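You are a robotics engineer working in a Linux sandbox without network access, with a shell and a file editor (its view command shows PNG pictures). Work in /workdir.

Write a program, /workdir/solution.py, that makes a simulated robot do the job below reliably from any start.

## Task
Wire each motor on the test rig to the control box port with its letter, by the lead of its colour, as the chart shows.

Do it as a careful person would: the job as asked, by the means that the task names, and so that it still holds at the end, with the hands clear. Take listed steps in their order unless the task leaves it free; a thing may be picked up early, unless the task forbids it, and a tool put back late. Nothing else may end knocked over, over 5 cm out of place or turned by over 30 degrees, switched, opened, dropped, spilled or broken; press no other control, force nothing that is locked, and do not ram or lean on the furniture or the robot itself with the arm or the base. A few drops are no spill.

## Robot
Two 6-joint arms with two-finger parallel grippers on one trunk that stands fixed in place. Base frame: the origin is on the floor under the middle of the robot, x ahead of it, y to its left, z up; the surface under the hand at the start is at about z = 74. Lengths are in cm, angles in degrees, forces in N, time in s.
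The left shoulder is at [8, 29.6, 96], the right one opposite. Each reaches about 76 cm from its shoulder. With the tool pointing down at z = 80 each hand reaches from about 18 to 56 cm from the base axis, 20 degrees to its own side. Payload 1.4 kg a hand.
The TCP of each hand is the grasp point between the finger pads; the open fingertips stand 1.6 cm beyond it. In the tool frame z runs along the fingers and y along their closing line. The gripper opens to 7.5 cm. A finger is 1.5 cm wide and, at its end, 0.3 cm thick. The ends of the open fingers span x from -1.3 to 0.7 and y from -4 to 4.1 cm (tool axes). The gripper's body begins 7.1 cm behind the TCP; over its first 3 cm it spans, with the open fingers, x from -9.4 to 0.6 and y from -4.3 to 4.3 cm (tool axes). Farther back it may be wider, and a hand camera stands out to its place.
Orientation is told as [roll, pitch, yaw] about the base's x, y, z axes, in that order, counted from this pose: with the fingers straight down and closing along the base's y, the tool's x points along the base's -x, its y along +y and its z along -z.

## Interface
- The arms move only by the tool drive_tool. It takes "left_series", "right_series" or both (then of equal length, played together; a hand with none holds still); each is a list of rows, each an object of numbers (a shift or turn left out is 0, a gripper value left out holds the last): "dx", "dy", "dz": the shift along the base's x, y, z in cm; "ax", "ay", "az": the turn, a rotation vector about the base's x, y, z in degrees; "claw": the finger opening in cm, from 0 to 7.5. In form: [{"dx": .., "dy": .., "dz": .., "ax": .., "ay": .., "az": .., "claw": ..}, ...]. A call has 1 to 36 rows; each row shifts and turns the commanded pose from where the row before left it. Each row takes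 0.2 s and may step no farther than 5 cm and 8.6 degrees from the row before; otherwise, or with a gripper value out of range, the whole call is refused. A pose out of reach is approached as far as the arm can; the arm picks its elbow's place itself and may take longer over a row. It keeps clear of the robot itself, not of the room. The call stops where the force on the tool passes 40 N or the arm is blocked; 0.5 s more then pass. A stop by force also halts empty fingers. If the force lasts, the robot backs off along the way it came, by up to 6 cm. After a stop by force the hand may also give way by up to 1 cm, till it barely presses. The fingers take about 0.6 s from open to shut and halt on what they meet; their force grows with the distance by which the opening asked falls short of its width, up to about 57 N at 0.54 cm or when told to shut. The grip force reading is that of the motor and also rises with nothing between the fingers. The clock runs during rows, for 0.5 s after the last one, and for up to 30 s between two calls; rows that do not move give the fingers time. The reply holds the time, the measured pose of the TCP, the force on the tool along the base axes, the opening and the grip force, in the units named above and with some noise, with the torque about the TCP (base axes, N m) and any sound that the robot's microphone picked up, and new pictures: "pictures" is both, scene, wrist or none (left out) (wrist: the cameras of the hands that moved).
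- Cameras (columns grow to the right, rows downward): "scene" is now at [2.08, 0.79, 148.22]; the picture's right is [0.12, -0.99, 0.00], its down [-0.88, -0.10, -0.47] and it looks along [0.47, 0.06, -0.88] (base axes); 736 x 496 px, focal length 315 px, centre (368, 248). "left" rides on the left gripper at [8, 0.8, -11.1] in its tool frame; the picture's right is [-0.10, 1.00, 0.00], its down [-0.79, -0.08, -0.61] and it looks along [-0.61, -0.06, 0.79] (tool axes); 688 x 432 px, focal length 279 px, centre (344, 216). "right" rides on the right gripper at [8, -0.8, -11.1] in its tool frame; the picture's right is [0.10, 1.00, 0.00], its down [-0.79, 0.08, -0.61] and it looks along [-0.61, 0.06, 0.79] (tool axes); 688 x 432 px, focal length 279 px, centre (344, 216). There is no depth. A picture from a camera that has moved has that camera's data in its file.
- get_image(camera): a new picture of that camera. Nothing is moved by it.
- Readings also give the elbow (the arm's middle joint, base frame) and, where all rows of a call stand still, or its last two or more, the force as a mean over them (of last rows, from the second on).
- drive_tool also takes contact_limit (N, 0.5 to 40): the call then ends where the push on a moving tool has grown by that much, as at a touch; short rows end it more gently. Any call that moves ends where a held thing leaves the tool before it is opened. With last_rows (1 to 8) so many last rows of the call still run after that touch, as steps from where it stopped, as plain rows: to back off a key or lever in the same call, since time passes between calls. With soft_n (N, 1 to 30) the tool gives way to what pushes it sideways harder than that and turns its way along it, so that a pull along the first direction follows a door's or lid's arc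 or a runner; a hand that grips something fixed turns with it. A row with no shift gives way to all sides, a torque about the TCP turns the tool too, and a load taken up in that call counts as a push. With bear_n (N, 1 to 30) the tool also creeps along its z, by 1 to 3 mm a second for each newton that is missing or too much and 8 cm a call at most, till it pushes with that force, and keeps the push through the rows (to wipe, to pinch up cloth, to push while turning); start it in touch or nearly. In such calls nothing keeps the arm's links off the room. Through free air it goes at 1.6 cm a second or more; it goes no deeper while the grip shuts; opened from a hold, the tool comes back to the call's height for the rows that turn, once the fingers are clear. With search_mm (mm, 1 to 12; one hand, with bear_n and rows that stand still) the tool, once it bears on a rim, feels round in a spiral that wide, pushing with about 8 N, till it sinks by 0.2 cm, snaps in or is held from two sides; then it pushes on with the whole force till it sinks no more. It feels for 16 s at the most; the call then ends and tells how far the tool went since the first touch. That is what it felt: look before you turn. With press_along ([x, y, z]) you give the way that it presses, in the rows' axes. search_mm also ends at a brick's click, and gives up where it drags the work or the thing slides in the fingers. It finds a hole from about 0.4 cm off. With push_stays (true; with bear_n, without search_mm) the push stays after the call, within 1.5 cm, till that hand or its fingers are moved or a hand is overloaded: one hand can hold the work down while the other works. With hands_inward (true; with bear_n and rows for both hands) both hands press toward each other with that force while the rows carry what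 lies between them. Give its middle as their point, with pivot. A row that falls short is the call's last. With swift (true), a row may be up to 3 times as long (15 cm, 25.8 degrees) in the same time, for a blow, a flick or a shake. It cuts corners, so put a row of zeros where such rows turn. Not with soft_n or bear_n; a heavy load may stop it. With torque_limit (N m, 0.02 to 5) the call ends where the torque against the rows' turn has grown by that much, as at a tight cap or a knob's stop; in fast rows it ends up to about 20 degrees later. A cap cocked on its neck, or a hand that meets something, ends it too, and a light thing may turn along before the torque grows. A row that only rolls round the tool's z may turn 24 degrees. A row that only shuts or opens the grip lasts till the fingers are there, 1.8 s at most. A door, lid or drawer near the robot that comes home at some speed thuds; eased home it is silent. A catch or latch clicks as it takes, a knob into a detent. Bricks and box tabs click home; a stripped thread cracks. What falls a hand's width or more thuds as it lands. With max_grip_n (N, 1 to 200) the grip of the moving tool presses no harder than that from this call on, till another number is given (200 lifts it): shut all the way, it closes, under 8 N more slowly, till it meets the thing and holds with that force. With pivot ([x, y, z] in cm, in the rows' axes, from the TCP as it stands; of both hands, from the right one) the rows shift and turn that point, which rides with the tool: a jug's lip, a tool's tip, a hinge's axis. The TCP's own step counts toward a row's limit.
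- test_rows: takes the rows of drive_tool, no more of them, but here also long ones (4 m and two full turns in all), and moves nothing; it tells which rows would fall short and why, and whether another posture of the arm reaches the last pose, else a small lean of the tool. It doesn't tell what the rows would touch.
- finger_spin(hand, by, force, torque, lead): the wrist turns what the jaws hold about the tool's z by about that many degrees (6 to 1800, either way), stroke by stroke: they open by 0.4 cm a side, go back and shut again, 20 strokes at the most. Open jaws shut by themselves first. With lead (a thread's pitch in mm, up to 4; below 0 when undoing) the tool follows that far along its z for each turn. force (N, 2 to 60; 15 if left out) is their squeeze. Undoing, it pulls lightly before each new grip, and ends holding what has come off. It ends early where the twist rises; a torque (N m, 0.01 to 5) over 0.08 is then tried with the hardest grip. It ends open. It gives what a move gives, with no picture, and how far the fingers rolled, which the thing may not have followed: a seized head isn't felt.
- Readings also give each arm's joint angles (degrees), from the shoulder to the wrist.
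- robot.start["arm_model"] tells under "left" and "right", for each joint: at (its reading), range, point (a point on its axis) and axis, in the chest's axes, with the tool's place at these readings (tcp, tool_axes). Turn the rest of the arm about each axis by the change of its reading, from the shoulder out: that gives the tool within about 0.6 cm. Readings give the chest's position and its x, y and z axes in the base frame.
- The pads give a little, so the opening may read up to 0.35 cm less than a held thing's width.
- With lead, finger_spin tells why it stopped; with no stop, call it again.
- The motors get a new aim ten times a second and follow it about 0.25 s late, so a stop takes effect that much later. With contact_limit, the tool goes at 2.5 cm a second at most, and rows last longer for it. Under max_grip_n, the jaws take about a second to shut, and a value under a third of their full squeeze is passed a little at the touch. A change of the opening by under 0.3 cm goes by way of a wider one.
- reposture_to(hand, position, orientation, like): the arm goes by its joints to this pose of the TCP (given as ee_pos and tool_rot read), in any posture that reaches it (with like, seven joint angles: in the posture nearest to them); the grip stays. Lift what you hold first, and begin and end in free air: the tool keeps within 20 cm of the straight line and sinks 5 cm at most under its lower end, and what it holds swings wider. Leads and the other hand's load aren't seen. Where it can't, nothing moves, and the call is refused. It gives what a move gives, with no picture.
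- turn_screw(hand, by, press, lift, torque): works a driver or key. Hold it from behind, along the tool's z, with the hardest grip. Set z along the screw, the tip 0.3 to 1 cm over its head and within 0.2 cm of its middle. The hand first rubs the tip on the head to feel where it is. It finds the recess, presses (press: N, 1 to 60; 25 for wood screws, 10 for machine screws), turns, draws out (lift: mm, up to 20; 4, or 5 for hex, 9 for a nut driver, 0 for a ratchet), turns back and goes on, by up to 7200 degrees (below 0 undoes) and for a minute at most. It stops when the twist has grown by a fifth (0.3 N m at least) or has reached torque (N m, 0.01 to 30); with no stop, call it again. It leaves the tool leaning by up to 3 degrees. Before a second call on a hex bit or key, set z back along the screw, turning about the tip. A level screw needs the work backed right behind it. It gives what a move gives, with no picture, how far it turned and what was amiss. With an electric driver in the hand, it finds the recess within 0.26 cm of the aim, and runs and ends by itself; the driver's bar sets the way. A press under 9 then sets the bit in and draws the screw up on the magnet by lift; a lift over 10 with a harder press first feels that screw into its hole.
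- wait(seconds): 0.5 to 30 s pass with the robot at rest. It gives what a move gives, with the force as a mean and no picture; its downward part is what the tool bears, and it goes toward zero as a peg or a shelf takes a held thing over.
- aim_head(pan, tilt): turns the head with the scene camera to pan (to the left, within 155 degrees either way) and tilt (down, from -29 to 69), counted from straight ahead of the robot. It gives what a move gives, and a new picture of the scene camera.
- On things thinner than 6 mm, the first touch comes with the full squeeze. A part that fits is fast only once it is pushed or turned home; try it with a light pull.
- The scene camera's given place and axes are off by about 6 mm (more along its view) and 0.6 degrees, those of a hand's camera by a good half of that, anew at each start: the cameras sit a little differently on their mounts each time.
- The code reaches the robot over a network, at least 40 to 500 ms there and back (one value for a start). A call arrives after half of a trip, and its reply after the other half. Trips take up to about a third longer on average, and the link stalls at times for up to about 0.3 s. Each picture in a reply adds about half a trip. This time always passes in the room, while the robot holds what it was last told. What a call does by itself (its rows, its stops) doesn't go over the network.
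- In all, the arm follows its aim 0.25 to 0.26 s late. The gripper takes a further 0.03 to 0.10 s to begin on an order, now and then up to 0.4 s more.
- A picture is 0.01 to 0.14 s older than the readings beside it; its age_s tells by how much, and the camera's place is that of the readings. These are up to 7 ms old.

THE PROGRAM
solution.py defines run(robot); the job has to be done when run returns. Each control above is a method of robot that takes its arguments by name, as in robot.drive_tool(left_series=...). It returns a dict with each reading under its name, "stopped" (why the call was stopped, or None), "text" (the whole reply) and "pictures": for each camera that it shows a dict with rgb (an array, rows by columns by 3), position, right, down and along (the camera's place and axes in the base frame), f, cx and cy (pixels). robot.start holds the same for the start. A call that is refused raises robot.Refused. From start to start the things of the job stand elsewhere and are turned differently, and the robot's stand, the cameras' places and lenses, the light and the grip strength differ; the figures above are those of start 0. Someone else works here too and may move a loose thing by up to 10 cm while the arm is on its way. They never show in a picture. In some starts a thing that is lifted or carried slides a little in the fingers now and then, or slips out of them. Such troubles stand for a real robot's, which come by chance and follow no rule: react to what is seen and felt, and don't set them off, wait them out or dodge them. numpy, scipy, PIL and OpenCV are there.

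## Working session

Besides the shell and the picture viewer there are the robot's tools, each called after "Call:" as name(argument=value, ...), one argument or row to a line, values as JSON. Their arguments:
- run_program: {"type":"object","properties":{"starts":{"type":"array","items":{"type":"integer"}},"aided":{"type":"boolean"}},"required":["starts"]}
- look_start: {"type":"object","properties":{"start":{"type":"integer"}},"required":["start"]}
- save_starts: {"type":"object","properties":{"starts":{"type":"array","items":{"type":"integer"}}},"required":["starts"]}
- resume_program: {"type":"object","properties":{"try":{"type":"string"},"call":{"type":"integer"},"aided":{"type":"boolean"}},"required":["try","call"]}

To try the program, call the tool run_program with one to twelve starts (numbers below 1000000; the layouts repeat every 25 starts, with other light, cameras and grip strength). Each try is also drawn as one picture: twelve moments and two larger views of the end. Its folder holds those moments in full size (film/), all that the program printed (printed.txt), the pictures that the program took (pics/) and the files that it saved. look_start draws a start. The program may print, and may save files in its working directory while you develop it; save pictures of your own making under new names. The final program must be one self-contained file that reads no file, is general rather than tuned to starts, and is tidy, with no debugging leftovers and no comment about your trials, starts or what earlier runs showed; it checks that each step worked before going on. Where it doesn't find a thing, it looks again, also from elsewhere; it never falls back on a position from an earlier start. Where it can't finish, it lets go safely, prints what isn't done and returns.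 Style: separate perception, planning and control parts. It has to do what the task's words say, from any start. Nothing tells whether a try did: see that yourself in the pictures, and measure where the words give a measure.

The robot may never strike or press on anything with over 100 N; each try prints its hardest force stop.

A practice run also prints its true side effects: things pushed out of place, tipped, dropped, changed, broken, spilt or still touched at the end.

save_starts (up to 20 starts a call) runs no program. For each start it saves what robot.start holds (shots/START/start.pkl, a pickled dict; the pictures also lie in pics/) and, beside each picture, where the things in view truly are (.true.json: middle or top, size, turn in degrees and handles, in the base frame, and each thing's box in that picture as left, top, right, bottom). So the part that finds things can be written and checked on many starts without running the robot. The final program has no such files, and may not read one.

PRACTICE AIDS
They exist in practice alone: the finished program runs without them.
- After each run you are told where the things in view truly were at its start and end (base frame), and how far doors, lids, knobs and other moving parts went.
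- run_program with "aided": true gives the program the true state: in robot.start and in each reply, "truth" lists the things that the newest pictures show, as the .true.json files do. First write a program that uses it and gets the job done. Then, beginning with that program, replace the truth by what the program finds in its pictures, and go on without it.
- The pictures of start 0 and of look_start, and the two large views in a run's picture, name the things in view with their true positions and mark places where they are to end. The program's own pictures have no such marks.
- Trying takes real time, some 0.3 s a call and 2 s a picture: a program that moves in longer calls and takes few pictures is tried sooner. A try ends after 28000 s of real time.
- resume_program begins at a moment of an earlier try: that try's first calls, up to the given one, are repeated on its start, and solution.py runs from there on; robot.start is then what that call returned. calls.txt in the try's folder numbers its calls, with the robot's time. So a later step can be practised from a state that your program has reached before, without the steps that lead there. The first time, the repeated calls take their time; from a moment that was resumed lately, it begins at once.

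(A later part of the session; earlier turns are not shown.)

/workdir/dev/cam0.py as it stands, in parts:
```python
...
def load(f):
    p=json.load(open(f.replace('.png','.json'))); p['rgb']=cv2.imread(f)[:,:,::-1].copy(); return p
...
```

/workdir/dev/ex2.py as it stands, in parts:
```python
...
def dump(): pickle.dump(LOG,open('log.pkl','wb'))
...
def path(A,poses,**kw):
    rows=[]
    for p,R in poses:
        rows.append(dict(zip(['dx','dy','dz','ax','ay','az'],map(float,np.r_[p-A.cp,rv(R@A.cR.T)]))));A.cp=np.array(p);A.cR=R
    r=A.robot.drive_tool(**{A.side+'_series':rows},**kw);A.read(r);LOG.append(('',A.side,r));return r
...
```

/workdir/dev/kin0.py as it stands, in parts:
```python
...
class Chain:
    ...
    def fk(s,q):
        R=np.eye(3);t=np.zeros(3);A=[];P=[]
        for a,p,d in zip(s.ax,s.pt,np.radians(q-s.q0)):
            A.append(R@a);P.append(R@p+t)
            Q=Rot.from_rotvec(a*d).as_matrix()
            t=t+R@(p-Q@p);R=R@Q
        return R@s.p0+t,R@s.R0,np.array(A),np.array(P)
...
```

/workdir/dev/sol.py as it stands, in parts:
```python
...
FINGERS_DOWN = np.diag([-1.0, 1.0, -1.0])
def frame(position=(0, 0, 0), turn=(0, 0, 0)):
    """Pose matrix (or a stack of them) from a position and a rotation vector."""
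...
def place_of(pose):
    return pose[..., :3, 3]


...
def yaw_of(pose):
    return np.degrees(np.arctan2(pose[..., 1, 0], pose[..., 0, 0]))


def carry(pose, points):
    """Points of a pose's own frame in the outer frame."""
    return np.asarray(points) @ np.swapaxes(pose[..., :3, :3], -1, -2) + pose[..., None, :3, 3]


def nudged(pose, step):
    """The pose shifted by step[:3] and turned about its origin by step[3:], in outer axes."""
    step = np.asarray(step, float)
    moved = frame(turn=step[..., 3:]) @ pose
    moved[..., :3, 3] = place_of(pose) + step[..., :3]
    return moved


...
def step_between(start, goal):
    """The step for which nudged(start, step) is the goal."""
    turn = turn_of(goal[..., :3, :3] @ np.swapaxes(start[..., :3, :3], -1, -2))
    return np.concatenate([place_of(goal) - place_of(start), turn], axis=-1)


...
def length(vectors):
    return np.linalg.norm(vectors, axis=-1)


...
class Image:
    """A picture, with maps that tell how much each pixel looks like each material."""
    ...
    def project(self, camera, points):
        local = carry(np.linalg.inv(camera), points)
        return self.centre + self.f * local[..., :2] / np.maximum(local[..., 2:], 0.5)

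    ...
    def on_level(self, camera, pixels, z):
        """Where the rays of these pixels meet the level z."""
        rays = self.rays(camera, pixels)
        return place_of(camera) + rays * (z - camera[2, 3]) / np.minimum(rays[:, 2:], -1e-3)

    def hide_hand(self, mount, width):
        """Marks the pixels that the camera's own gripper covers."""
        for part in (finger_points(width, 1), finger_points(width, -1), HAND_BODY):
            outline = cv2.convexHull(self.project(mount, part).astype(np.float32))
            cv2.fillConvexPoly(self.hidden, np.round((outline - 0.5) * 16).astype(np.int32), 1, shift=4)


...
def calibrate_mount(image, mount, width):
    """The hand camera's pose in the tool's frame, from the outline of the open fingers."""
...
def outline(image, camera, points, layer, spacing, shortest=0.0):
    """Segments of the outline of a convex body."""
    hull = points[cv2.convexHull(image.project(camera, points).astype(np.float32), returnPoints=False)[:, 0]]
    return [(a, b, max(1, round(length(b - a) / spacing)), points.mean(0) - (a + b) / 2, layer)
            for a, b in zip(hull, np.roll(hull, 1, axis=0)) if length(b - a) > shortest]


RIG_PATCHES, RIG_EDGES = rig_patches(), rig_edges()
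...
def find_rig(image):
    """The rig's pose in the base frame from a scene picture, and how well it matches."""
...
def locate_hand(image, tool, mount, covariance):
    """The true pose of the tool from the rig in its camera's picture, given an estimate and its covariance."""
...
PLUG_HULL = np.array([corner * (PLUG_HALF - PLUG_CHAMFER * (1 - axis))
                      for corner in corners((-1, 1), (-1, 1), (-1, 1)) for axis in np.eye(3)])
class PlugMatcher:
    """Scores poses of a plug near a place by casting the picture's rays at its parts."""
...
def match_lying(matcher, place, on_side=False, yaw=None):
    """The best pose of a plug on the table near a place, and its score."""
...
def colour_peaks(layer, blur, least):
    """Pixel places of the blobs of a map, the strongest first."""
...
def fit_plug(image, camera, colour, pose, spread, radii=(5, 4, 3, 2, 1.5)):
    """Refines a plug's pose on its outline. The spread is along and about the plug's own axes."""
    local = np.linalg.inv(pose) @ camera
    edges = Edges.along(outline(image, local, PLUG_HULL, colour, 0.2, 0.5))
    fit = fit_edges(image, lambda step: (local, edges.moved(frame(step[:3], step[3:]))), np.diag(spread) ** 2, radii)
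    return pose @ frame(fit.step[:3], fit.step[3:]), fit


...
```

View /workdir/v/a.png

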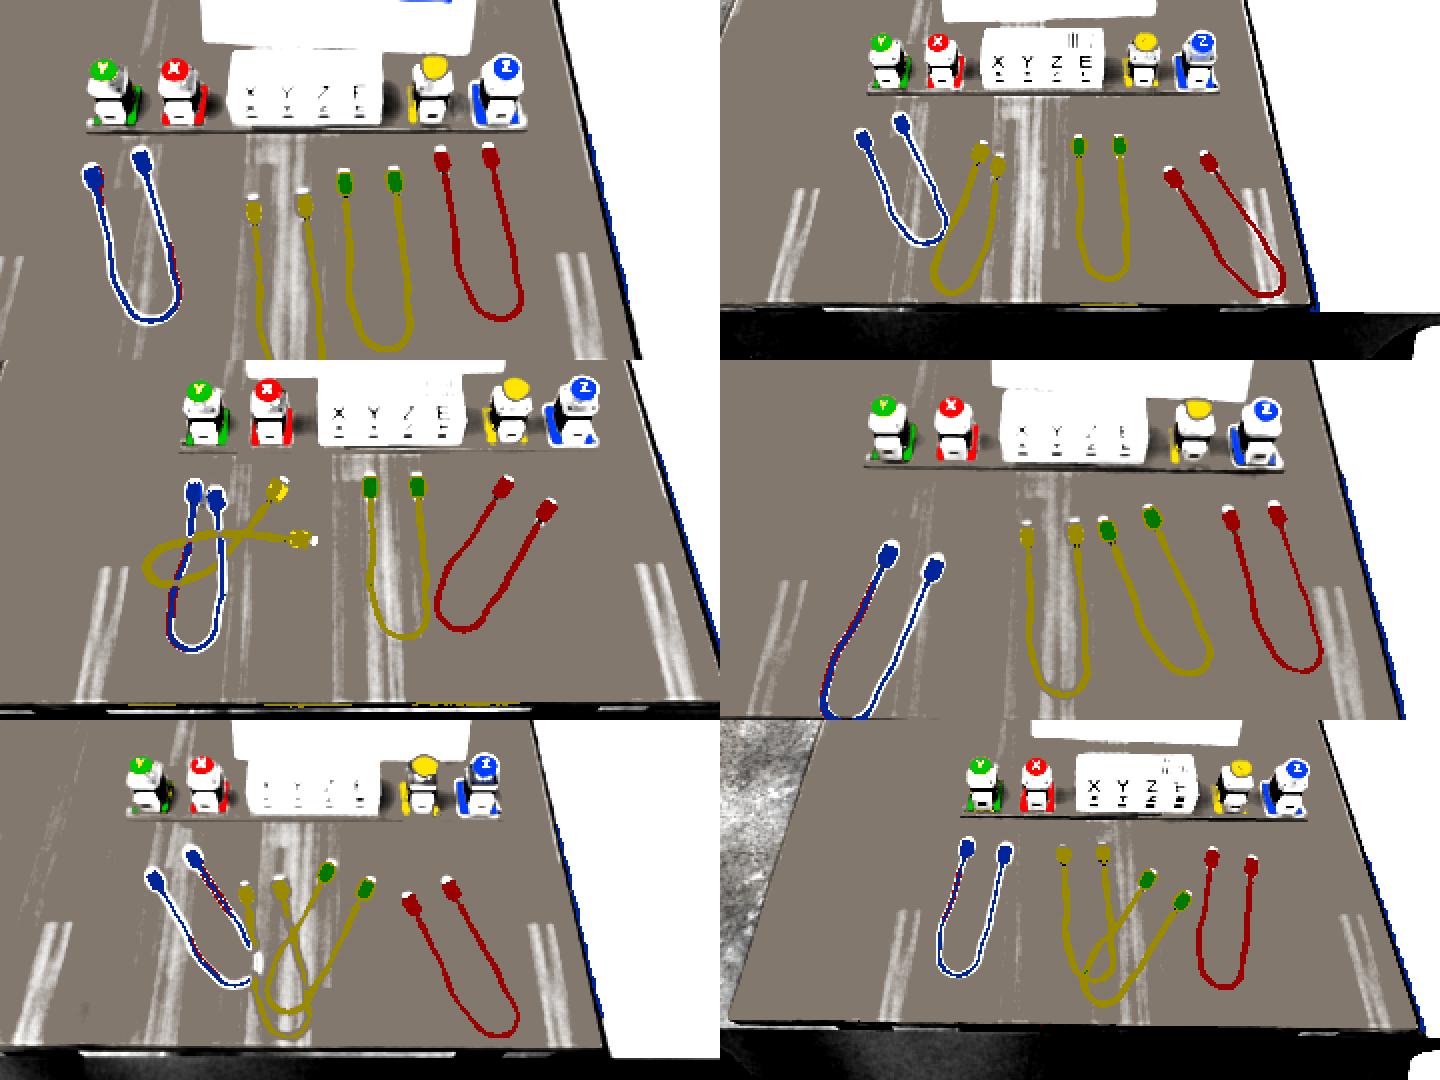

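```bash
cd /workdir; cat > dev/t4.py <<'EOF'
import sys,pickle,glob,time; sys.path.insert(0,'dev')
from sol import *
np.set_printoptions(suppress=True,linewidth=200,precision=2)
def readtool(r,s):
    tool=frame(r[s+'_ee_pos']);tool[:3,:3]=Rotation.from_euler('xyz',r[s+'_tool_rot'],degrees=True).as_matrix()@FINGERS_DOWN;return tool
def draw(im,cam,segs,k=2,col=(255,0,255),base=None):
    o=cv2.resize(im.rgb[...,::-1].astype(np.uint8),None,fx=k,fy=k,interpolation=cv2.INTER_CUBIC) if base is None else base
    for a,b,*_ in segs:
        P=np.linspace(a,b,12);P=P[carry(np.linalg.inv(cam),P)[:,2]>2]
        if len(P)>1: cv2.polylines(o,[((im.project(cam,P)*k-.5)*16).astype(np.int32)],False,col,1,cv2.LINE_AA,4)
    return o
if __name__=='__main__':
  DATA=[];out=[]
  for d in sorted(glob.glob('runs/009_*')):
    LOG=pickle.load(open(d+'/log.pkl','rb'));st=pickle.load(open('shots/%s/start.pkl'%d.split('start')[1],'rb'))
    r0=[l[2] for l in LOG if l[0]=='scene'][0];im=Image(r0['pictures']['scene']);rig,m=find_rig(im)
    print(d,place_of(rig))
    for tag,s,r in LOG:
        if tag not in('cal','hover','pre'): continue
        t0=time.time()
        im=Image(r['pictures'][s]);rd=readtool(r,s);w=r[s+'_gripper_width'];read=np.linalg.inv(rig)@rd
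        if tag=='cal':
            m0=np.linalg.inv(rd)@im.given_pose;mount,q=calibrate_mount(im,m0,w);print('  mount',step_between(m0,mount),round(q,2))
            cov=np.diag([1.2,1.2,1.2,3,3,3])**2;corr=np.zeros(6)
        else: cov=np.diag([.4,.4,.4,1.2,1.2,1.2])**2
        im.hide_hand(mount,w)
        tool,fit=locate_hand(im,nudged(read,corr),mount,cov);corr=step_between(read,tool)
        sd=np.sqrt(np.diag(np.linalg.inv(fit.information+np.linalg.inv(cov))))
        txt=f'   {tag:5} {s[0]} {place_of(read).round()} {corr} sd {sd} {fit.matched}/{fit.visible} {time.time()-t0:.2f}'
        cam=tool@mount;segs=list(RIG_EDGES);pl=None
        if tag=='hover':
            t=min([t for t in r0['truth'] if 'plug' in t['name']],key=lambda t:length(place_of(rd)-t['centre']-[0,0,4.2]+2*np.array([np.cos(np.radians(t['yaw']+90)),np.sin(np.radians(t['yaw']+90)),0])));c=t['name'].split()[0]
            pk=colour_peaks(im.like[c],9,.5);P=im.on_level(cam,pk,.65);exp=carry(np.linalg.inv(rig),[t['centre']])[0];P=P[length(P-exp).argmin()]
            M=PlugMatcher(im,cam,c,P);p,sc=match_lying(M,P,yaw=t['yaw']+90);p2,sc2=match_lying(M,P,True,t['yaw']+90)
            pl,f=fit_plug(im,cam,c,p,(.5,.5,.25,2,2,8))
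            txt+=f" | {c[0]} {sc:.1f} {sc2:.1f} {place_of(rig@pl)-t['centre']} z {pl[2,3]:.2f} yaw {yaw_of(rig@pl)-t['yaw']-90:.1f} {f.matched}/{f.visible}"
            segs+=outline(im,cam,carry(pl,PLUG_HULL),c,1)
        print(txt);DATA.append((d,s,tag,rig,rd,np.array(r[s+'_joint angles']),tool,fit.information,cov))
        out.append(draw(im,cam,segs)[::-1,::-1][120:660])
  pickle.dump(DATA,open('dev/views.pkl','wb'))
  sel=[int(a) for a in sys.argv[1:]]
  cv2.imwrite('v/a.png',np.vstack([out[i] for i in sel]))
EOF
python dev/t4.py 0 2 5
```

```text
runs/009_start1 [47.71  3.61 73.07]
  mount [-0.05 -0.04  0.09 -0.05 -0.17  0.06] 0.98
   cal   l [-9.  3. 15.] [ 0.03  0.75 -1.16 -1.63  0.6   3.89] sd [0.02 0.01 0.02 0.02 0.12 0.03] 377/437 0.15
   hover l [ -7. -17.   6.] [ 0.38  1.06 -1.51 -1.06  0.33  4.16] sd [0.02 0.01 0.03 0.03 0.27 0.05] 213/249 0.14 | r 5.0 3.7 [ 0.63  0.63 -0.91] z 0.62 yaw 0.8 40/46
   hover l [-10.  -5.   6.] [ 0.25  0.97 -1.32 -1.22  0.75  4.02] sd [0.01 0.01 0.03 0.01 0.14 0.03] 319/368 0.13 | g 4.6 3.7 [ 0.48  0.55 -0.97] z 0.56 yaw -0.0 41/46
   hover l [-14.   5.   5.] [ 0.25  0.92 -1.05 -1.51  0.78  4.06] sd [0.01 0.02 0.05 0.02 0.19 0.06] 225/261 0.14 | y 4.4 3.8 [ 0.3   0.58 -0.85] z 0.68 yaw 1.1 39/46
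   hover l [-9. 25.  6.] [ 0.24  0.66 -1.04 -2.62 -0.54  3.99] sd [0.05 0.06 0.06 0.16 0.31 0.34] 85/108 0.13 | b 4.7 4.0 [ 0.29  0.63 -1.01] z 0.51 yaw 0.1 42/46
   pre   l [-1. 13.  7.] [ 0.1   0.83 -1.01 -2.11  0.98  4.13] sd [0.01 0.01 0.01 0.03 0.14 0.04] 200/237 0.14
   pre   l [-1.  9.  7.] [ 0.22  1.64 -1.11 -0.73 -0.04  4.51] sd [0.01 0.01 0.01 0.04 0.13 0.04] 219/243 0.13
  mount [ 0.12  0.11 -0.32 -0.09  0.06 -0.09] 0.96
   cal   r [-10. -13.  15.] [ 0.4   0.1  -1.1  -0.52  1.01 -1.27] sd [0.04 0.02 0.03 0.03 0.17 0.04] 325/380 0.15
   hover r [-13.  -1.   5.] [ 0.53 -0.25 -1.17 -1.18  1.32 -1.48] sd [0.01 0.02 0.04 0.02 0.16 0.04] 265/344 0.13 | y 4.3 3.3 [ 0.48  0.65 -0.88] z 0.65 yaw 1.2 36/43
   hover r [-10. -11.   5.] [ 0.37 -0.03 -1.03 -0.73  1.67 -1.31] sd [0.01 0.02 0.03 0.02 0.17 0.05] 233/273 0.13 | g 4.2 3.2 [ 0.84  0.61 -1.13] z 0.40 yaw -0.7 40/46
   hover r [ -6. -24.   6.] [ 0.21  0.36 -0.98  0.14  1.92 -1.39] sd [0.04 0.01 0.04 0.04 0.35 0.07] 192/213 0.13 | r 4.6 3.5 [ 0.69  0.66 -0.85] z 0.68 yaw -0.0 36/46
   pre   r [ -2. -23.   7.] [ 0.22  0.49 -1.02  0.22  1.33 -1.18] sd [0.02 0.01 0.02 0.05 0.2  0.06] 149/188 0.14
   pre   r [ -2. -17.   7.] [ 0.45 -0.51 -1.02 -1.21  0.88 -1.77] sd [0.01 0.01 0.01 0.05 0.17 0.06] 147/191 0.13
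runs/009_start14 [53.82  1.98 73.74]
  mount [-0.24  0.1  -0.12 -0.26 -0.17  0.06] 0.99
   cal   l [-16.   6.  14.] [ 1.11 -1.96  0.74  1.2  -4.62 -3.77] sd [0.04 0.02 0.05 0.03 0.18 0.04] 387/436 0.14
   hover l [-14.  -4.   5.] [ 1.09 -2.12  0.7   0.85 -4.24 -3.76] sd [0.01 0.02 0.05 0.02 0.2  0.05] 244/285 0.14 | g 4.4 3.5 [ 1.47 -0.99 -0.27] z 0.59 yaw -0.1 38/46
   hover l [-15.  11.   5.] [ 1.31 -1.74  0.86  1.95 -5.07 -3.46] sd [0.02 0.02 0.05 0.02 0.18 0.04] 280/349 0.14 | y 4.6 3.8 [ 1.55 -1.   -0.13] z 0.73 yaw 0.5 38/46
   hover l [-12.  27.   5.] [ 1.05 -1.37  0.52  3.07 -4.66 -3.92] sd [0.05 0.05 0.07 0.1  0.32 0.23] 96/120 0.13 | b 4.3 3.5 [ 1.57 -0.94 -0.46] z 0.40 yaw -0.5 41/46
   pre   l [-8. 15.  6.] [ 1.26 -1.43  0.9   2.6  -4.49 -3.37] sd [0.01 0.01 0.02 0.02 0.16 0.04] 271/311 0.13
   pre   l [-8.  2.  6.] [ 1.08 -1.98  0.82  1.5  -4.54 -3.87] sd [0.01 0.01 0.02 0.02 0.13 0.03] 317/370 0.13
  mount [ 0.21 -0.12 -0.52 -0.17 -0.09  0.07] 0.99
   cal   r [-16. -11.  14.] [ 1.32 -1.64 -0.57 -3.27  1.12  4.02] sd [0.04 0.02 0.05 0.03 0.2  0.05] 356/415 0.16
   hover r [-17.   8.   5.] [ 1.7  -1.98 -0.64 -3.94  1.28  3.85] sd [0.01 0.02 0.05 0.02 0.17 0.04] 266/314 0.13 | y 4.5 3.8 [ 1.52 -0.97 -0.23] z 0.63 yaw -0.4 40/46
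   hover r [-13. -10.   5.] [ 1.39 -1.69 -0.48 -3.34  1.53  3.93] sd [0.02 0.02 0.04 0.02 0.16 0.05] 278/316 0.12 | g 4.5 3.8 [ 1.66 -0.91 -0.33] z 0.53 yaw 0.9 38/46
   hover r [-16. -24.   5.] [ 1.35 -1.38 -0.18 -2.32  1.28  3.74] sd [0.08 0.03 0.11 0.04 0.41 0.09] 165/200 0.13 | r 4.8 3.9 [ 1.38 -0.88 -0.12] z 0.74 yaw -0.6 42/46
   pre   r [ -7. -21.   6.] [ 1.21 -1.45 -0.42 -2.63  1.63  3.94] sd [0.04 0.01 0.04 0.04 0.34 0.07] 184/205 0.14
   pre   r [-8. -7.  6.] [ 1.35 -1.63 -0.53 -3.19  1.32  4.17] sd [0.01 0.01 0.02 0.02 0.13 0.03] 336/367 0.13
runs/009_start16 [53.66 -6.95 73.79]
  mount [ 0.33 -0.   -0.04  0.    0.02 -0.02] 0.93
   cal   l [-16.   9.  14.] [ 1.   -0.49  0.   -3.19 -1.24  5.96] sd [0.04 0.02 0.05 0.03 0.18 0.04] 378/434 0.15
   hover l [-9.  3.  5.] [ 1.01 -0.37 -0.08 -3.07 -0.72  5.75] sd [0.01 0.01 0.02 0.01 0.13 0.03] 331/368 0.13 | g 4.4 3.5 [ 1.23 -0.02 -0.15] z 0.66 yaw 0.0 42/46
   hover l [-10.  25.   5.] [ 1.03 -0.11  0.02 -3.05 -1.45  6.  ] sd [0.04 0.02 0.06 0.05 0.32 0.11] 179/197 0.13 | b 4.4 3.2 [ 1.06  0.03 -0.23] z 0.58 yaw 0.3 42/46
   pre   l [-7. 19.  6.] [ 0.95 -0.25 -0.02 -3.13 -1.46  5.66] sd [0.03 0.02 0.04 0.04 0.34 0.08] 187/206 0.13
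   pre   l [-7.  5.  6.] [ 1.02 -0.37 -0.08 -3.19 -1.1   5.71] sd [0.01 0.01 0.02 0.02 0.13 0.04] 296/333 0.13
  mount [-0.25 -0.17  0.25 -0.03 -0.17  0.03] 0.89
   cal   r [-16.  -7.  14.] [ 0.95  0.07  0.07  1.55 -0.79  0.95] sd [0.04 0.02 0.05 0.03 0.18 0.04] 373/419 0.14
   hover r [-11.  22.   6.] [ 0.78 -0.06 -0.37  1.14  0.17  0.45] sd [0.03 0.03 0.08 0.06 0.4  0.14] 149/181 0.13 | b 4.7 3.6 [ 0.97 -0.01 -0.11] z 0.70 yaw 0.1 42/46
   hover r [-9. -3.  5.] [ 1.   -0.04  0.05  1.31 -0.51  0.6 ] sd [0.01 0.01 0.02 0.01 0.12 0.03] 327/380 0.13 | g 4.4 3.5 [ 1.51  0.01 -0.32] z 0.49 yaw 0.2 42/46
   hover r [-12. -18.   5.] [ 1.26  0.1   0.17  1.28 -0.87  0.79] sd [0.02 0.04 0.09 0.07 0.41 0.17] 144/167 0.13 | r 5.0 3.9 [ 1.56 -0.08 -0.17] z 0.64 yaw 0.5 42/46
   pre   r [ -7. -17.   6.] [ 1.2  -0.03  0.24  1.24 -1.09  0.95] sd [0.02 0.01 0.03 0.03 0.21 0.05] 234/257 0.13
   pre   r [-7. -3.  6.] [ 0.92  0.17  0.1   1.5  -0.64  1.05] sd [0.01 0.01 0.02 0.01 0.12 0.02] 367/417 0.13
runs/009_start2 [51.9  -2.32 72.21]
  mount [ 0.01 -0.   -0.91 -0.2  -0.15  0.13] 0.99
   cal   l [-14.   2.  16.] [-0.99 -0.94 -1.32 -2.58 -2.08  1.19] sd [0.04 0.02 0.05 0.03 0.18 0.04] 377/429 0.14
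   hover l [-11.  -5.   7.] [-0.93 -0.93 -1.49 -2.6  -2.08  1.24] sd [0.01 0.02 0.04 0.02 0.16 0.04] 284/338 0.12 | g 4.1 3.1 [-0.57 -0.2  -1.73] z 0.66 yaw -0.8 41/46
   hover l [-12.   6.   6.] [-0.83 -0.89 -1.21 -2.37 -1.77  1.2 ] sd [0.01 0.02 0.04 0.02 0.15 0.05] 288/347 0.12 | y 4.2 3.2 [ 0.17 -0.12 -2.08] z 0.31 yaw 3.2 36/46
   hover l [-15.  23.   7.] [-0.49 -0.43 -1.07 -1.24 -2.19  1.36] sd [0.05 0.02 0.08 0.03 0.27 0.07] 254/312 0.12 | b 4.4 3.3 [-0.06 -0.24 -1.8 ] z 0.59 yaw -0.8 39/46
   pre   l [-6. 12.  7.] [-0.7  -0.76 -1.19 -1.88 -2.29  1.2 ] sd [0.01 0.01 0.02 0.02 0.16 0.04] 280/320 0.12
   pre   l [-5. -2.  7.] [-1.06 -1.04 -1.32 -2.42 -1.97  1.15] sd [0.01 0.01 0.02 0.02 0.14 0.03] 298/361 0.13
  mount [-0.15  0.09  0.32 -0.11  0.01 -0.04] 0.93
   cal   r [-14. -14.  16.] [-0.62 -0.76 -2.16 -2.1   2.07 -0.28] sd [0.05 0.02 0.06 0.03 0.21 0.05] 342/404 0.14
   hover r [-17.  18.   7.] [ 0.17 -1.31 -2.43 -3.6   0.73  0.06] sd [0.03 0.03 0.07 0.02 0.24 0.06] 247/298 0.13 | b 4.1 3.5 [-0.12 -0.23 -1.87] z 0.52 yaw -0.7 39/46
   hover r [-12.  -0.   6.] [-0.21 -1.15 -2.26 -2.96  1.79 -0.58] sd [0.01 0.02 0.03 0.01 0.14 0.04] 286/343 0.12 | y 3.7 3.0 [-0.38 -0.15 -1.78] z 0.61 yaw 2.0 28/43
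   hover r [ -9. -10.   6.] [-0.58 -0.8  -2.24 -2.32  2.13 -0.57] sd [0.01 0.01 0.03 0.01 0.15 0.03] 291/346 0.12 | g 4.2 3.4 [-0.45 -0.13 -1.88] z 0.52 yaw -1.0 42/46
   hover r [ -8. -26.   7.] [-0.91 -0.4  -2.21 -1.17  2.83 -0.51] sd [0.05 0.02 0.04 0.03 0.24 0.08] 210/237 0.12 | r 4.5 3.3 [-0.71 -0.26 -1.81] z 0.58 yaw -1.0 42/46
   pre   r [ -5. -24.   8.] [-0.87 -0.48 -2.2  -1.25  2.99 -0.52] sd [0.03 0.01 0.04 0.04 0.31 0.07] 177/199 0.11
   pre   r [ -5. -10.   8.] [-0.65 -0.67 -2.19 -2.21  2.21 -0.21] sd [0.01 0.01 0.02 0.02 0.15 0.03] 270/312 0.11
runs/009_start5 [52.19  3.11 74.11]
  mount [ 0.31 -0.2  -0.57  0.06  0.19  0.09] 0.93
   cal   l [-14.   5.  14.] [-0.36  0.99 -0.42  0.12  3.19 -1.41] sd [0.04 0.02 0.05 0.03 0.19 0.04] 357/409 0.12
   hover l [-16. -14.   5.] [-0.35  1.45 -0.46  1.26  4.09 -0.84] sd [0.03 0.03 0.06 0.02 0.21 0.06] 225/276 0.11 | r 4.8 4.1 [-0.13  0.39  0.15] z 0.64 yaw -0.5 39/43
   hover l [-11.  -1.   5.] [-0.35  1.07 -0.4   0.67  3.7  -1.55] sd [0.02 0.02 0.05 0.04 0.24 0.07] 147/180 0.11 | g 4.3 3.6 [ 0.22 -0.08 -0.1 ] z 0.38 yaw -0.5 31/46
   hover l [-15.   8.   5.] [-0.37  0.84 -0.23 -0.14  3.83 -1.47] sd [0.02 0.03 0.07 0.03 0.28 0.08] 178/216 0.11 | y 4.4 3.8 [0.14 0.27 0.26] z 0.75 yaw 0.5 40/46
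   hover l [-12.  20.   5.] [-0.32  0.47 -0.17 -1.61  3.32 -1.38] sd [0.04 0.06 0.08 0.1  0.33 0.22] 94/120 0.11 | b 4.4 3.7 [0.02 0.34 0.07] z 0.56 yaw -1.2 42/46
   pre   l [-6. 15.  5.] [-0.22  0.79 -0.23 -1.    3.18 -1.31] sd [0.02 0.01 0.02 0.03 0.2  0.05] 234/253 0.11
   pre   l [-6.  1.  6.] [-0.32  0.99 -0.46  0.    3.28 -1.52] sd [0.01 0.01 0.02 0.01 0.13 0.03] 325/395 0.11
  mount [ 0.53 -0.07  0.07  0.04 -0.02  0.01] 0.99
   cal   r [-14. -11.  14.] [-0.57  0.65  0.69 -0.98 -2.25  1.43] sd [0.04 0.02 0.05 0.03 0.18 0.04] 377/437 0.13
   hover r [-14.   4.   5.] [-0.51  0.72  0.58 -0.66 -2.14  1.33] sd [0.02 0.03 0.06 0.03 0.23 0.06] 207/251 0.11 | y 4.4 3.3 [-0.18  0.2   0.23] z 0.82 yaw 0.1 40/46
   hover r [-14.  -7.   4.] [-0.67  0.85  0.61 -0.73 -1.43  1.9 ] sd [0.02 0.03 0.06 0.03 0.23 0.07] 189/227 0.11 | g 3.9 3.1 [-0.03  0.08  0.05] z 0.54 yaw -0.0 41/46
   hover r [-14. -20.   5.] [-0.47  0.3   0.78 -1.62 -2.    0.95] sd [0.04 0.02 0.06 0.02 0.23 0.06] 273/321 0.12 | r 4.4 3.3 [-0.36  0.24  0.26] z 0.74 yaw -0.3 42/46
   pre   r [ -6. -21.   5.] [-0.57  0.45  0.7  -1.7  -1.62  1.53] sd [0.03 0.01 0.04 0.03 0.33 0.07] 208/236 0.11
   pre   r [-6. -7.  6.] [-0.64  0.67  0.64 -1.13 -2.19  1.65] sd [0.01 0.01 0.02 0.01 0.13 0.03] 340/390 0.11
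runs/009_start7 [ 52.55 -12.57  74.61]
  mount [-0.21  0.03 -0.59  0.1  -0.04 -0.2 ] 0.95
   cal   l [-15.   8.  14.] [ 0.38  0.9  -0.13  3.11  2.93 -2.9 ] sd [0.03 0.02 0.05 0.03 0.18 0.04] 334/391 0.12
   hover l [-13.   0.   4.] [ 0.64  1.22 -0.08  3.39  3.2  -2.72] sd [0.02 0.04 0.09 0.07 0.41 0.15] 122/145 0.11 | g 4.1 3.6 [ 0.25 -0.66  0.64] z 0.63 yaw -0.2 27/35
   hover l [-10.  11.   4.] [ 0.38  0.87 -0.11  2.66  3.68 -2.98] sd [0.01 0.02 0.03 0.02 0.19 0.05] 211/247 0.11 | y 5.0 4.2 [ 0.65 -0.44  0.47] z 0.46 yaw -3.0 28/36
   hover l [-9. 27.  4.] [ 0.46  0.38  0.    1.49  3.25 -2.9 ] sd [0.06 0.02 0.04 0.04 0.24 0.09] 218/244 0.11 | b 4.4 3.8 [ 0.84 -0.58  0.47] z 0.47 yaw -1.1 34/46
   pre   l [-6. 18.  5.] [ 0.37  0.47  0.03  2.    3.57 -3.15] sd [0.02 0.02 0.03 0.04 0.28 0.06] 192/214 0.11
   pre   l [-6.  4.  5.] [ 0.36  0.77 -0.18  2.85  3.19 -3.02] sd [0.01 0.01 0.02 0.02 0.12 0.03] 294/361 0.11
  mount [-0.05 -0.29  0.11  0.06  0.22  0.03] 0.9
   cal   r [-14.  -8.  13.] [-0.18 -0.23  0.97 -0.48 -0.81  1.16] sd [0.04 0.02 0.05 0.03 0.19 0.04] 353/419 0.12
   hover r [-10.  21.   4.] [ 0.19 -0.39  0.56 -0.56  0.37  0.93] sd [0.04 0.03 0.07 0.05 0.43 0.08] 158/166 0.11 | b 4.6 3.6 [ 0.97 -0.43  0.37] z 0.36 yaw -1.0 42/46
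   hover r [-9.  6.  4.] [ 0.02 -0.4   0.85 -0.61  0.18  0.91] sd [0.01 0.02 0.03 0.02 0.16 0.04] 246/295 0.11 | y 4.2 3.5 [ 0.55 -0.39  0.45] z 0.44 yaw 0.3 37/46
   hover r [-17.  -4.   4.] [-0.15 -0.23  0.91 -0.08  0.33  1.14] sd [0.05 0.08 0.18 0.08 0.63 0.24] 131/156 0.11 | g 3.9 3.4 [ 0.36 -0.67  0.49] z 0.49 yaw -1.1 40/46
   hover r [-11. -16.   4.] [-0.25 -0.4   1.08 -0.6  -0.13  1.  ] sd [0.04 0.03 0.09 0.05 0.46 0.09] 149/167 0.11 | r 4.5 3.6 [ 0.26 -0.5   0.47] z 0.46 yaw -1.9 39/46
   pre   r [ -6. -18.   5.] [-0.23 -0.57  1.06 -0.69 -0.56  0.99] sd [0.02 0.01 0.03 0.03 0.26 0.06] 199/235 0.11
   pre   r [-6. -4.  5.] [-0.09 -0.33  0.97 -0.47 -0.16  1.3 ] sd [0.01 0.01 0.02 0.01 0.14 0.03] 309/395 0.11
```

View /workdir/v/a.png

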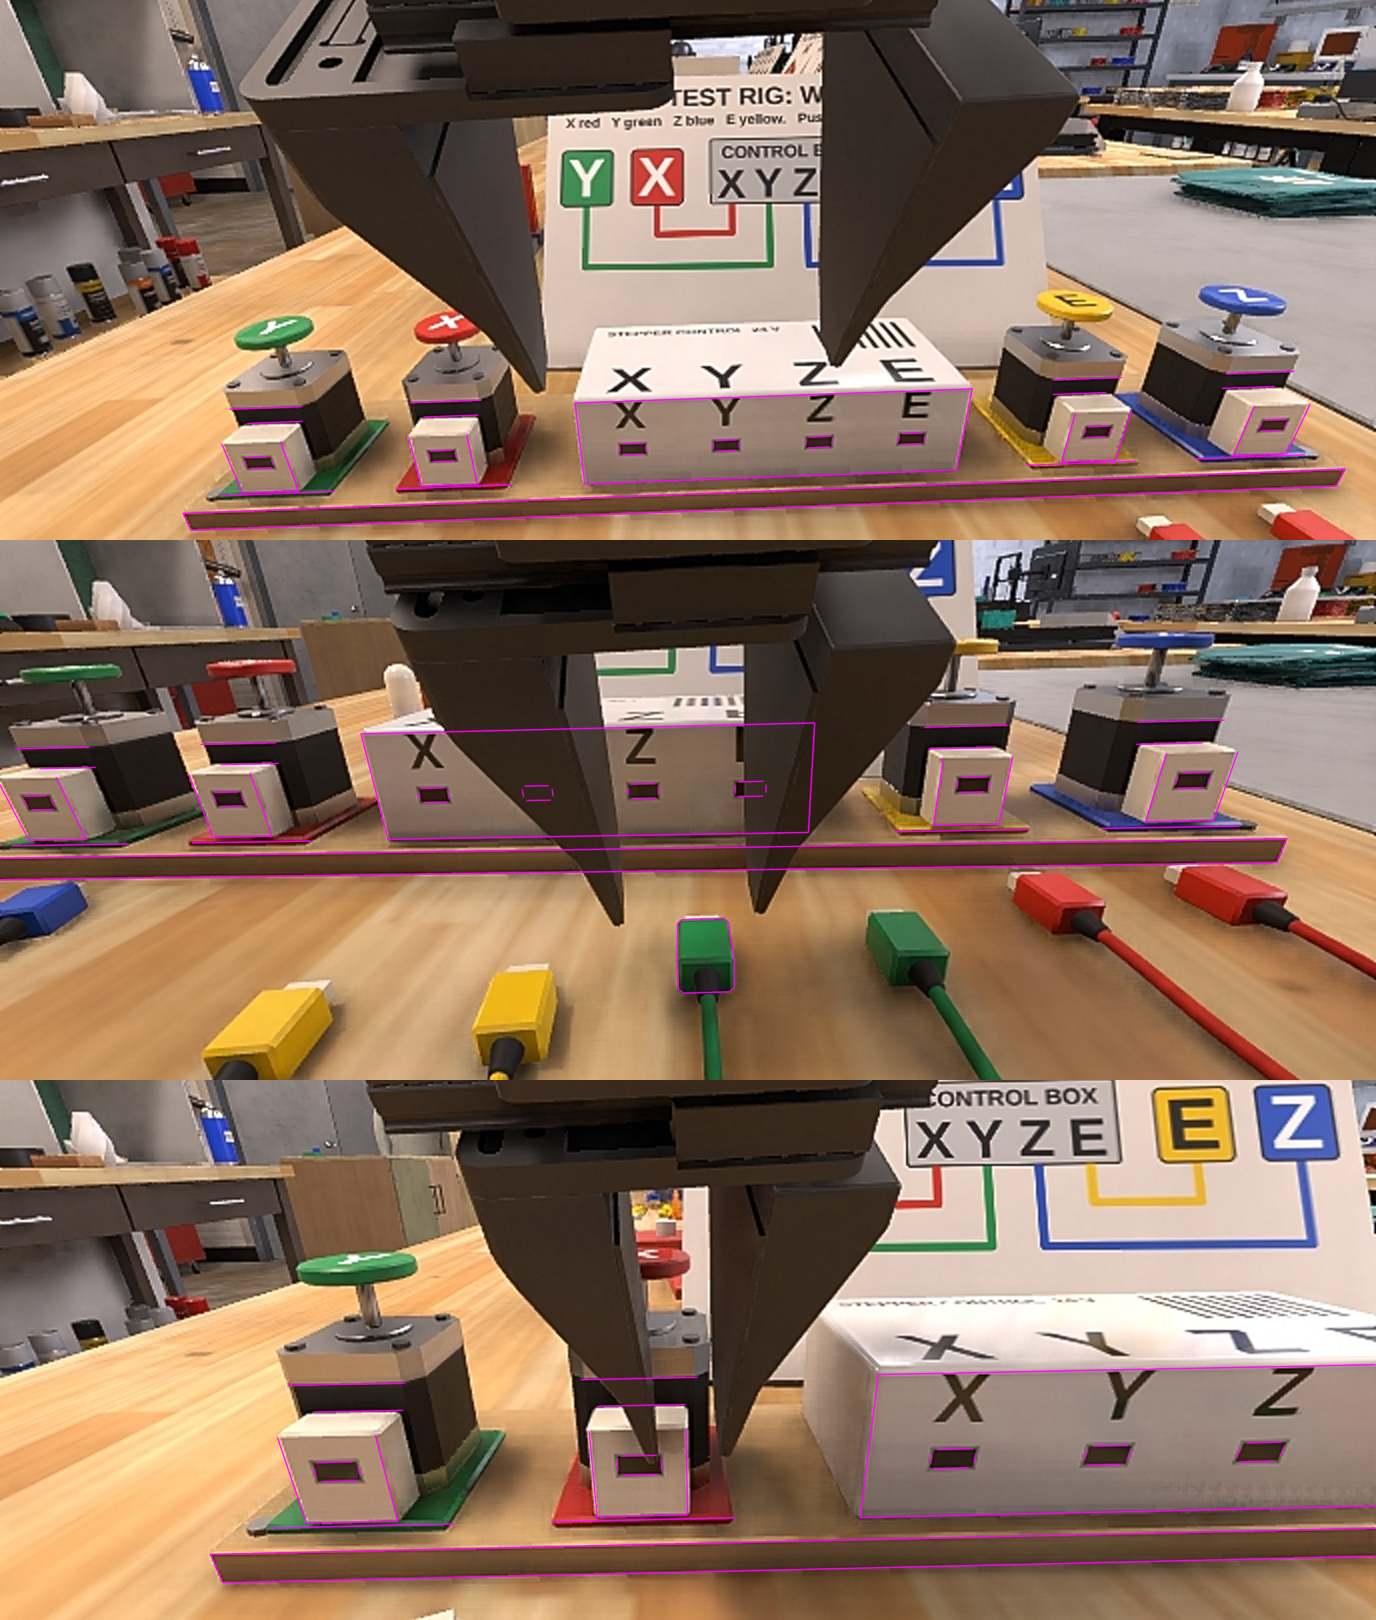

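```bash
cd /workdir; cat > dev/t5.py <<'EOF'
import sys,pickle; sys.path.insert(0,'dev')
from sol import *
from kin0 import Chain
np.set_printoptions(suppress=True,linewidth=200,precision=2)
D=pickle.load(open('dev/views.pkl','rb'))
for d in sorted({x[0] for x in D}):
    st=pickle.load(open('shots/%s/start.pkl'%d.split('start')[1],'rb'))
    V=[x for x in D if x[0]==d]
    if d.endswith('start1'): V=[x for x in V if x[2]!='pre']
    H=[];Zs=[];W=[]
    for _,s,tag,rig,rd,q,tool,info,cov in V:
        ch=Chain(st['arm_model'][s],np.array(st['chest position']));p,R,A,P=ch.fk(q[ch.k])
        J=np.vstack([np.cross(A,p-P).T*np.pi/180,A.T]);h=np.zeros((6,18));o=6 if s=='left' else 12;h[:,o:o+6]=J
        h[:3,:3]=np.eye(3);h[3:,3:6]=np.eye(3);h[:3,3:6]=np.cross(np.eye(3),p-place_of(rig)).T*np.pi/180
        H.append(h);Zs.append(step_between(rd,rig@tool));W.append(np.linalg.inv(np.linalg.inv(info+np.linalg.inv(cov))*2+np.diag([.07,.07,.07,.2,.2,.2])**2))
    P0=np.diag(np.array([1.2,1.2,1.2,.05,.05,1]+[.5,.5,.5,2,2,2]*2)**-2.)
    x=np.linalg.solve(P0+sum(h.T@w@h for h,w in zip(H,W)),sum(h.T@w@z for h,w,z in zip(H,W,Zs)))
    print(d,x[:6],x[6:12],x[12:])
    print('   rms',np.sqrt(np.mean([(z-h@x)**2 for h,z in zip(H,Zs)],0)),'max',np.abs([(z-h@x) for h,z in zip(H,Zs)]).max(0))
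print(st['arm_model']['left'])
EOF
python dev/t5.py
```

```text
runs/009_start1 [ 0.61  1.16 -0.42  0.03 -0.06  0.49] [ 0.1   0.95  0.07  0.25 -0.32  4.37] [-1.02  0.4   0.5   1.1  -0.05  0.99]
   rms [0.11 0.06 0.07 0.2  0.44 0.08] max [0.24 0.14 0.11 0.46 0.98 0.15]
runs/009_start14 [ 1.14  0.29  0.39 -0.01 -0.05  1.92] [ 2.98 -0.39  0.95 -4.42  2.22 -4.17] [-1.37  0.89  0.3   0.79  0.04 -3.99]
   rms [0.15 0.08 0.12 0.16 0.49 0.16] max [0.31 0.18 0.31 0.32 1.54 0.26]
runs/009_start16 [ 0.41  0.03  0.23 -0.07 -0.05  0.5 ] [-0.52  0.62 -0.17 -1.44  0.37  5.4 ] [-0.76  0.57 -0.29 -1.38 -1.49 -0.47]
   rms [0.1  0.1  0.09 0.15 0.27 0.17] max [0.21 0.18 0.25 0.26 0.45 0.29]
runs/009_start2 [-0.51  1.27 -1.24 -0.02 -0.04  1.29] [ 1.98  0.24  0.26 -2.74  0.27  2.08] [-1.81  1.14 -0.12  2.07  0.73 -0.55]
   rms [0.07 0.08 0.07 0.11 0.18 0.12] max [0.13 0.19 0.18 0.24 0.31 0.23]
runs/009_start5 [-0.24 -0.5   0.53  0.02 -0.01 -1.64] [-2.05  1.11 -0.5   1.94 -2.67 -0.91] [ 1.61 -0.08  0.37 -1.83  1.3  -2.32]
   rms [0.06 0.09 0.07 0.15 0.24 0.19] max [0.1  0.17 0.15 0.4  0.43 0.38]
runs/009_start7 [ 0.2  -1.58  1.23 -0.05 -0.03 -2.29] [-1.78  1.05  0.21  2.37 -1.23 -2.23] [ 1.13  0.6  -0.05 -0.92 -0.66 -2.23]
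   rms [0.08 0.08 0.08 0.11 0.32 0.15] max [0.17 0.18 0.16 0.26 0.75 0.29]
{'at': [-17.8, 6.25, 0.0, 96.8, 76.88, 90.56, -17.81], 'range': [[-148.0, 173.0], [-88.0, 118.0], [0.0, 0.0], [2.0, 175.0], [-88.0, 88.0], [2.0, 178.0], [-118.0, 118.0]], 'point': [[6.0, 30.0, -4.09], [7.91, 30.61, 0.0], [7.91, 30.61, 0.0], [10.64, 31.49, 26.24], [34.66, 39.2, 26.56], [38.43, 40.41, 19.16], [34.66, 39.24, 15.63]], 'axis': [[0.0, 0.0, -1.0], [-0.3057, 0.9521, 0.0], [0.0, 0.0, 0.0], [-0.3057, 0.9521, 0.0], [-0.3057, 0.9521, 0.0], [0.9521, 0.3057, 0.0012], [0.0018, -0.0097, 1.0]], 'slides': [False, False, False, False, False, False, False], 'tcp': [30.23, 39.36, 2.54], 'tool_axes': [[-1.0, 0.0002, 0.0018], [0.0003, 1.0, 0.0097], [-0.0018, 0.0097, -1.0]]}
```

```bash
cd /workdir; cat runs/007_start0/printed.txt | cut -c1-220 | head -50; cat runs/007_start0/calls.txt | head -30 | cut -c1-200; grep -n "def run" -A60 runs/007_start0/*.py | head -80
```

```text
[ 6.97 -0.64  5.02] [ -3.54 -16.59   3.08]
0 0 [[0.07, 0.1, 0.03], [-0.07, -0.1, -0.03], [-0.02, -0.01, -0.02], [-0.02, -0.01, -0.02]] ([50.0, 14.7, 77.4], 0, 90, [76.8, 78.0])
    -> 22.0 [ 0.61 -0.02  0.06] [ 0.09  0.4  -0.25] [-2.4, -0.5, 1.6] ([50.5, 14.6, 77.4], 0, 90, [76.8, 78.0])
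    [] []
0.05 0 [[0.01, 0.0, -0.01], [0.01, 0.0, -0.01]] ([50.0, 14.8, 77.4], 1, 90, [76.8, 78.0])
    -> 25.7 [ 0.58 -0.01  0.06] [ 0.   0.3 -0.2] [-4.4, 2.3, 1.2] ([50.5, 14.6, 77.4], 0, 90, [76.8, 78.0])
    [] []
0.1 0 [[0.0, -0.0, 0.03], [-0.01, 0.02, -0.08], [-0.01, -0.03, -0.01], [0.01, 0.02, -0.03], [0.01, 0.02, -0.02]] ([50.0, 14.8, 77.4], 0, 90, [76.8, 78.0])
    -> 32.8 [ 0.6   0.1  -0.03] [ 0.09  0.4  -0.15] [-6.8, 1.5, -0.7] ([50.5, 14.7, 77.3], 0, 90, [76.7, 77.9])
    [] []
0.15 0 [[0.13, -0.04, 0.14], [-0.09, -0.03, -0.11], [-0.08, 0.04, -0.09], [-0.07, 0.02, -0.05], [0.0, 0.0, 0.03]] ([50.0, 14.9, 77.3], 0, 90, [76.7, 77.9])
    -> 39.9 [ 0.51  0.02 -0.23] [0.17 0.2  0.1 ] [-4.3, 1.5, 0.5] ([50.4, 14.8, 77.1], 0, 90, [76.5, 77.7])
    [] []
-0.05 0 [[-0.02, -0.15, -0.09], [0.06, -0.08, 0.06], [-0.04, 0.04, 0.01], [-0.04, 0.04, 0.01], [-0.05, 0.03, 0.01]] ([50.1, 14.7, 77.3], 0, 90, [76.7, 77.9])
    -> 47.0 [0.45 0.04 0.08] [0.09 0.3  0.05] [-3.1, 2.6, 0.9] ([50.4, 14.6, 77.4], 0, 90, [76.8, 78.0])
    [] []
-0.1 0 [[0.06, -0.01, 0.06], [-0.05, 0.01, -0.03], [-0.04, 0.04, -0.02], [-0.04, 0.04, -0.02], [0.09, 0.02, 0.07]] ([49.9, 14.6, 77.3], 0, 90, [76.7, 77.9])
    -> 54.1 [0.71 0.07 0.13] [ 0.09  0.2  -0.05] [-5.2, 1.0, 1.1] ([50.5, 14.5, 77.4], 0, 90, [76.8, 78.0])
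    [] []
0 0.06 [[-0.05, 0.02, -0.12], [-0.01, 0.0, 0.0], [-0.01, 0.0, 0.0]] ([50.0, 14.7, 77.4], 0, 90, [76.8, 78.0])
    -> 58.7 [0.59 0.03 0.02] [ 0.09  0.3  -0.05] [-3.9, 0.4, 1.3] ([50.5, 14.6, 77.4], 0, 90, [76.8, 78.0])
    [] []
0 0.12 [[-0.02, 0.0, -0.01], [-0.02, 0.0, -0.01]] ([50.1, 14.8, 77.5], 0, 90, [76.9, 78.1])
    -> 62.4 [ 0.55  0.04 -0.04] [0.17 0.3  0.1 ] [-3.3, 0.3, -0.6] ([50.5, 14.6, 77.4], 0, 90, [76.8, 78.0])
    [] []
0 0.18 [[0.03, -0.04, 0.06], [-0.02, -0.02, -0.02], [-0.02, -0.02, -0.02], [-0.01, 0.01, -0.02], [-0.01, 0.01, -0.02]] ([50.0, 14.8, 77.5], 0, 90, [76.9, 78.2])
    -> 68.6 [ 0.6  -0.02 -0.1 ] [0.26 0.3  0.15] [-2.1, -0.7, 0.7] ([50.5, 14.6, 77.4], 0, 89, [76.8, 78.0])
    [] []
0 -0.06 [[0.06, 0.0, -0.09], [0.13, -0.03, 0.1], [-0.11, 0.04, 0.01], [-0.11, -0.02, 0.02], [-0.05, 0.07, 0.03]] ([50.0, 14.7, 77.3], 0, 90, [76.6, 77.9])
    -> 75.7 [0.58 0.03 0.19] [ 0.09  0.3  -0.15] [-5.0, 1.2, 1.3] ([50.5, 14.5, 77.4], 0, 89, [76.8, 78.0])
    [] []
0 -0.12 [[-0.03, 0.0, -0.08], [-0.03, -0.01, -0.06], [0.01, 0.01, 0.06], [0.01, -0.01, 0.07], [0.01, -0.01, 0.07]] ([50.0, 14.7, 77.1], 0, 90, [76.5, 77.8])
    -> 83.2 [ 0.53 -0.12  0.3 ] [ 0.17  0.4  -0.  ] [0.2, -0.3, 1.3] ([50.5, 14.6, 77.4], 0, 89, [76.8, 78.1])
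    [] []
0 -0.18 [[-0.07, 0.02, -0.1], [-0.02, -0.01, -0.01], [-0.02, -0.01, -0.01]] ([50.0, 14.7, 77.2], 0, 90, [76.6, 77.8])
    -> 87.7 [ 0.49  0.   -0.14] [ 0.09  0.7  -0.15] [-0.1, -0.1, 0.8] ([50.4, 14.6, 77.0], 0, 89, [76.3, 77.6])
    [] []
[[0.02, -0.04, 0.17], [0.11, -0.01, 0.19], [0.03, -0.01, 0.07], [0.03, -0.01, 0.06], [0.01, -0.01, 0.01]]
F 0 95.0 [ 0.54 -0.01  0.17] [ 0.35  1.6  -0.2 ] [-4.4, 0.6, 0.9] ([50.4, 14.6, 77.5], 0, 88, [76.8, 78.2]) None
    [] []
F 2 96.9 [0.74 0.   0.18] [ 0.35  1.4  -0.3 ] [-2.9, -0.2, 0.0] ([50.5, 14.6, 77.5], 0, 88, [76.8, 78.1]) None
    [] []
F 4 98.7 [0.79 0.   0.24] [ 0.26  1.3  -0.05] [-5.0, -1.0, 0.8] ([50.6, 14.6, 77.5], 0, 88, [76.8, 78.1]) None
    [] []
F 6 100.7 [0.96 0.03 0.21] [ 0.18  0.9  -0.1 ] [-6.8, -0.6, 1.5] ([50.7, 14.6, 77.5], 0, 88, [76.8, 78.1]) None
    [] []
F 8 102.5 [1.01 0.03 0.25] [0.17 0.8  0.1 ] [-9.8, 1.2, -0.3] ([50.7, 14.6, 77.5], 0, 88, [76.8, 78.1]) None
    [] []
F 10 104.3 [1.19 0.04 0.29] [0.09 0.5  0.15] [-12.2, 0.7, -0.2] ([50.8, 14.6, 77.5], 0, 89, [76.8, 78.1]) None
    [] []
1 1.8 s drive_tool
2 4.5 s drive_tool
3 5.7 s aim_head
4 8.2 s drive_tool
5 9.2 s drive_tool
6 10.9 s drive_tool
7 12.1 s drive_tool
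8 13.4 s drive_tool
9 15.5 s drive_tool
10 17.5 s drive_tool
11 18.6 s drive_tool
12 19.5 s drive_tool
13 20.3 s drive_tool
14 22.0 s drive_tool
15 23.0 s drive_tool
16 24.0 s drive_tool
17 25.7 s drive_tool
18 26.7 s drive_tool
19 27.8 s drive_tool
20 28.6 s drive_tool
21 29.4 s drive_tool
22 30.3 s drive_tool
23 31.1 s drive_tool
24 32.8 s drive_tool
25 33.8 s drive_tool
26 34.9 s drive_tool
27 35.7 s drive_tool
28 36.6 s drive_tool
29 37.4 s drive_tool
30 38.3 s drive_tool
73:def run(robot):
74-    L=Arm(robot,'left');ch=Chain(pickle.load(open('/workdir/shots/0/start.pkl','rb'))['arm_model']['left'] if 'arm_model' not in robot.start else robot.start['arm_model']['left'],np.array([0,0,96.]))
75-    L.cp=np.array([49.35,14.52,78.46]);L.cR=R=rpy(0,-30,0)
76-    at=np.array([2.5,0,-1.1]);X=np.array([1.,0,0])
77-    print(give(ch,L,X*10,at)[0],rv(give(ch,L,X*10,at)[1]))
78-    base=np.array([49.55,14.62,78.53])
79-    for dy,dz in [(0,0),(.05,0),(.1,0),(.15,0),(-.05,0),(-.1,0),(0,.06),(0,.12),(0,.18),(0,-.06),(0,-.12),(0,-.18)]:
80-        p=base+[0,dy,dz]
81-        path(L,[(p+[0,0,-.07],R)]*2)
82-        s=settle(L,p,R);c0=L.cp.copy();p0=L.p.copy()
83-        print(dy,dz,s,plugs(L.r,'yellow')[0])
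84-        d,Q=give(ch,L,X*1.5,at)
85-        r=path(L,[(c0+X*.3,R),(c0+X*.6,R),(c0+X*.8,R),(c0+X*.8+d,Q@R),(c0+X*.8+d,Q@R)])
86-        print('    ->',r['t'],L.p-p0,rv(L.R@R.T),r['left_force'],plugs(r,'yellow')[0]);extra(r)
87-        path(L,[(c0+X*.5,R),(c0-X*.5,R)])
88-    p=base;path(L,[(p+[0,0,-.07],R)]*2);print(settle(L,p,R));c0=L.cp.copy();p0=L.p.copy()
89-    for F in (0,2,4,6,8,10,13,16,0):
90-        d,Q=give(ch,L,X*F,at);c1=c0+X*1.1+d
91-        n=4;a=L.cp.copy();w=rv(Q@R@L.cR.T);b=L.cR
92-        r=path(L,[(a+(c1-a)*k/n,Rot.from_rotvec(w*k/n,degrees=True).as_matrix()@b) for k in (1,2,3,4,4,4)],pictures='wrist' if F in(4,10,16) else 'none')
93-        print('F',F,r['t'],L.p-p0,rv(L.R@R.T),r['left_force'],plugs(r,'yellow')[0],r['stopped']);extra(r)
94-    r=L.go(L.cp,claw=3,pictures='wrist');print(plugs(r,'yellow'));extra(r)
95-    r=L.go(L.cp+[-3,0,4],pictures='wrist');print(plugs(r,'yellow'));extra(r)
96-    dump()
```

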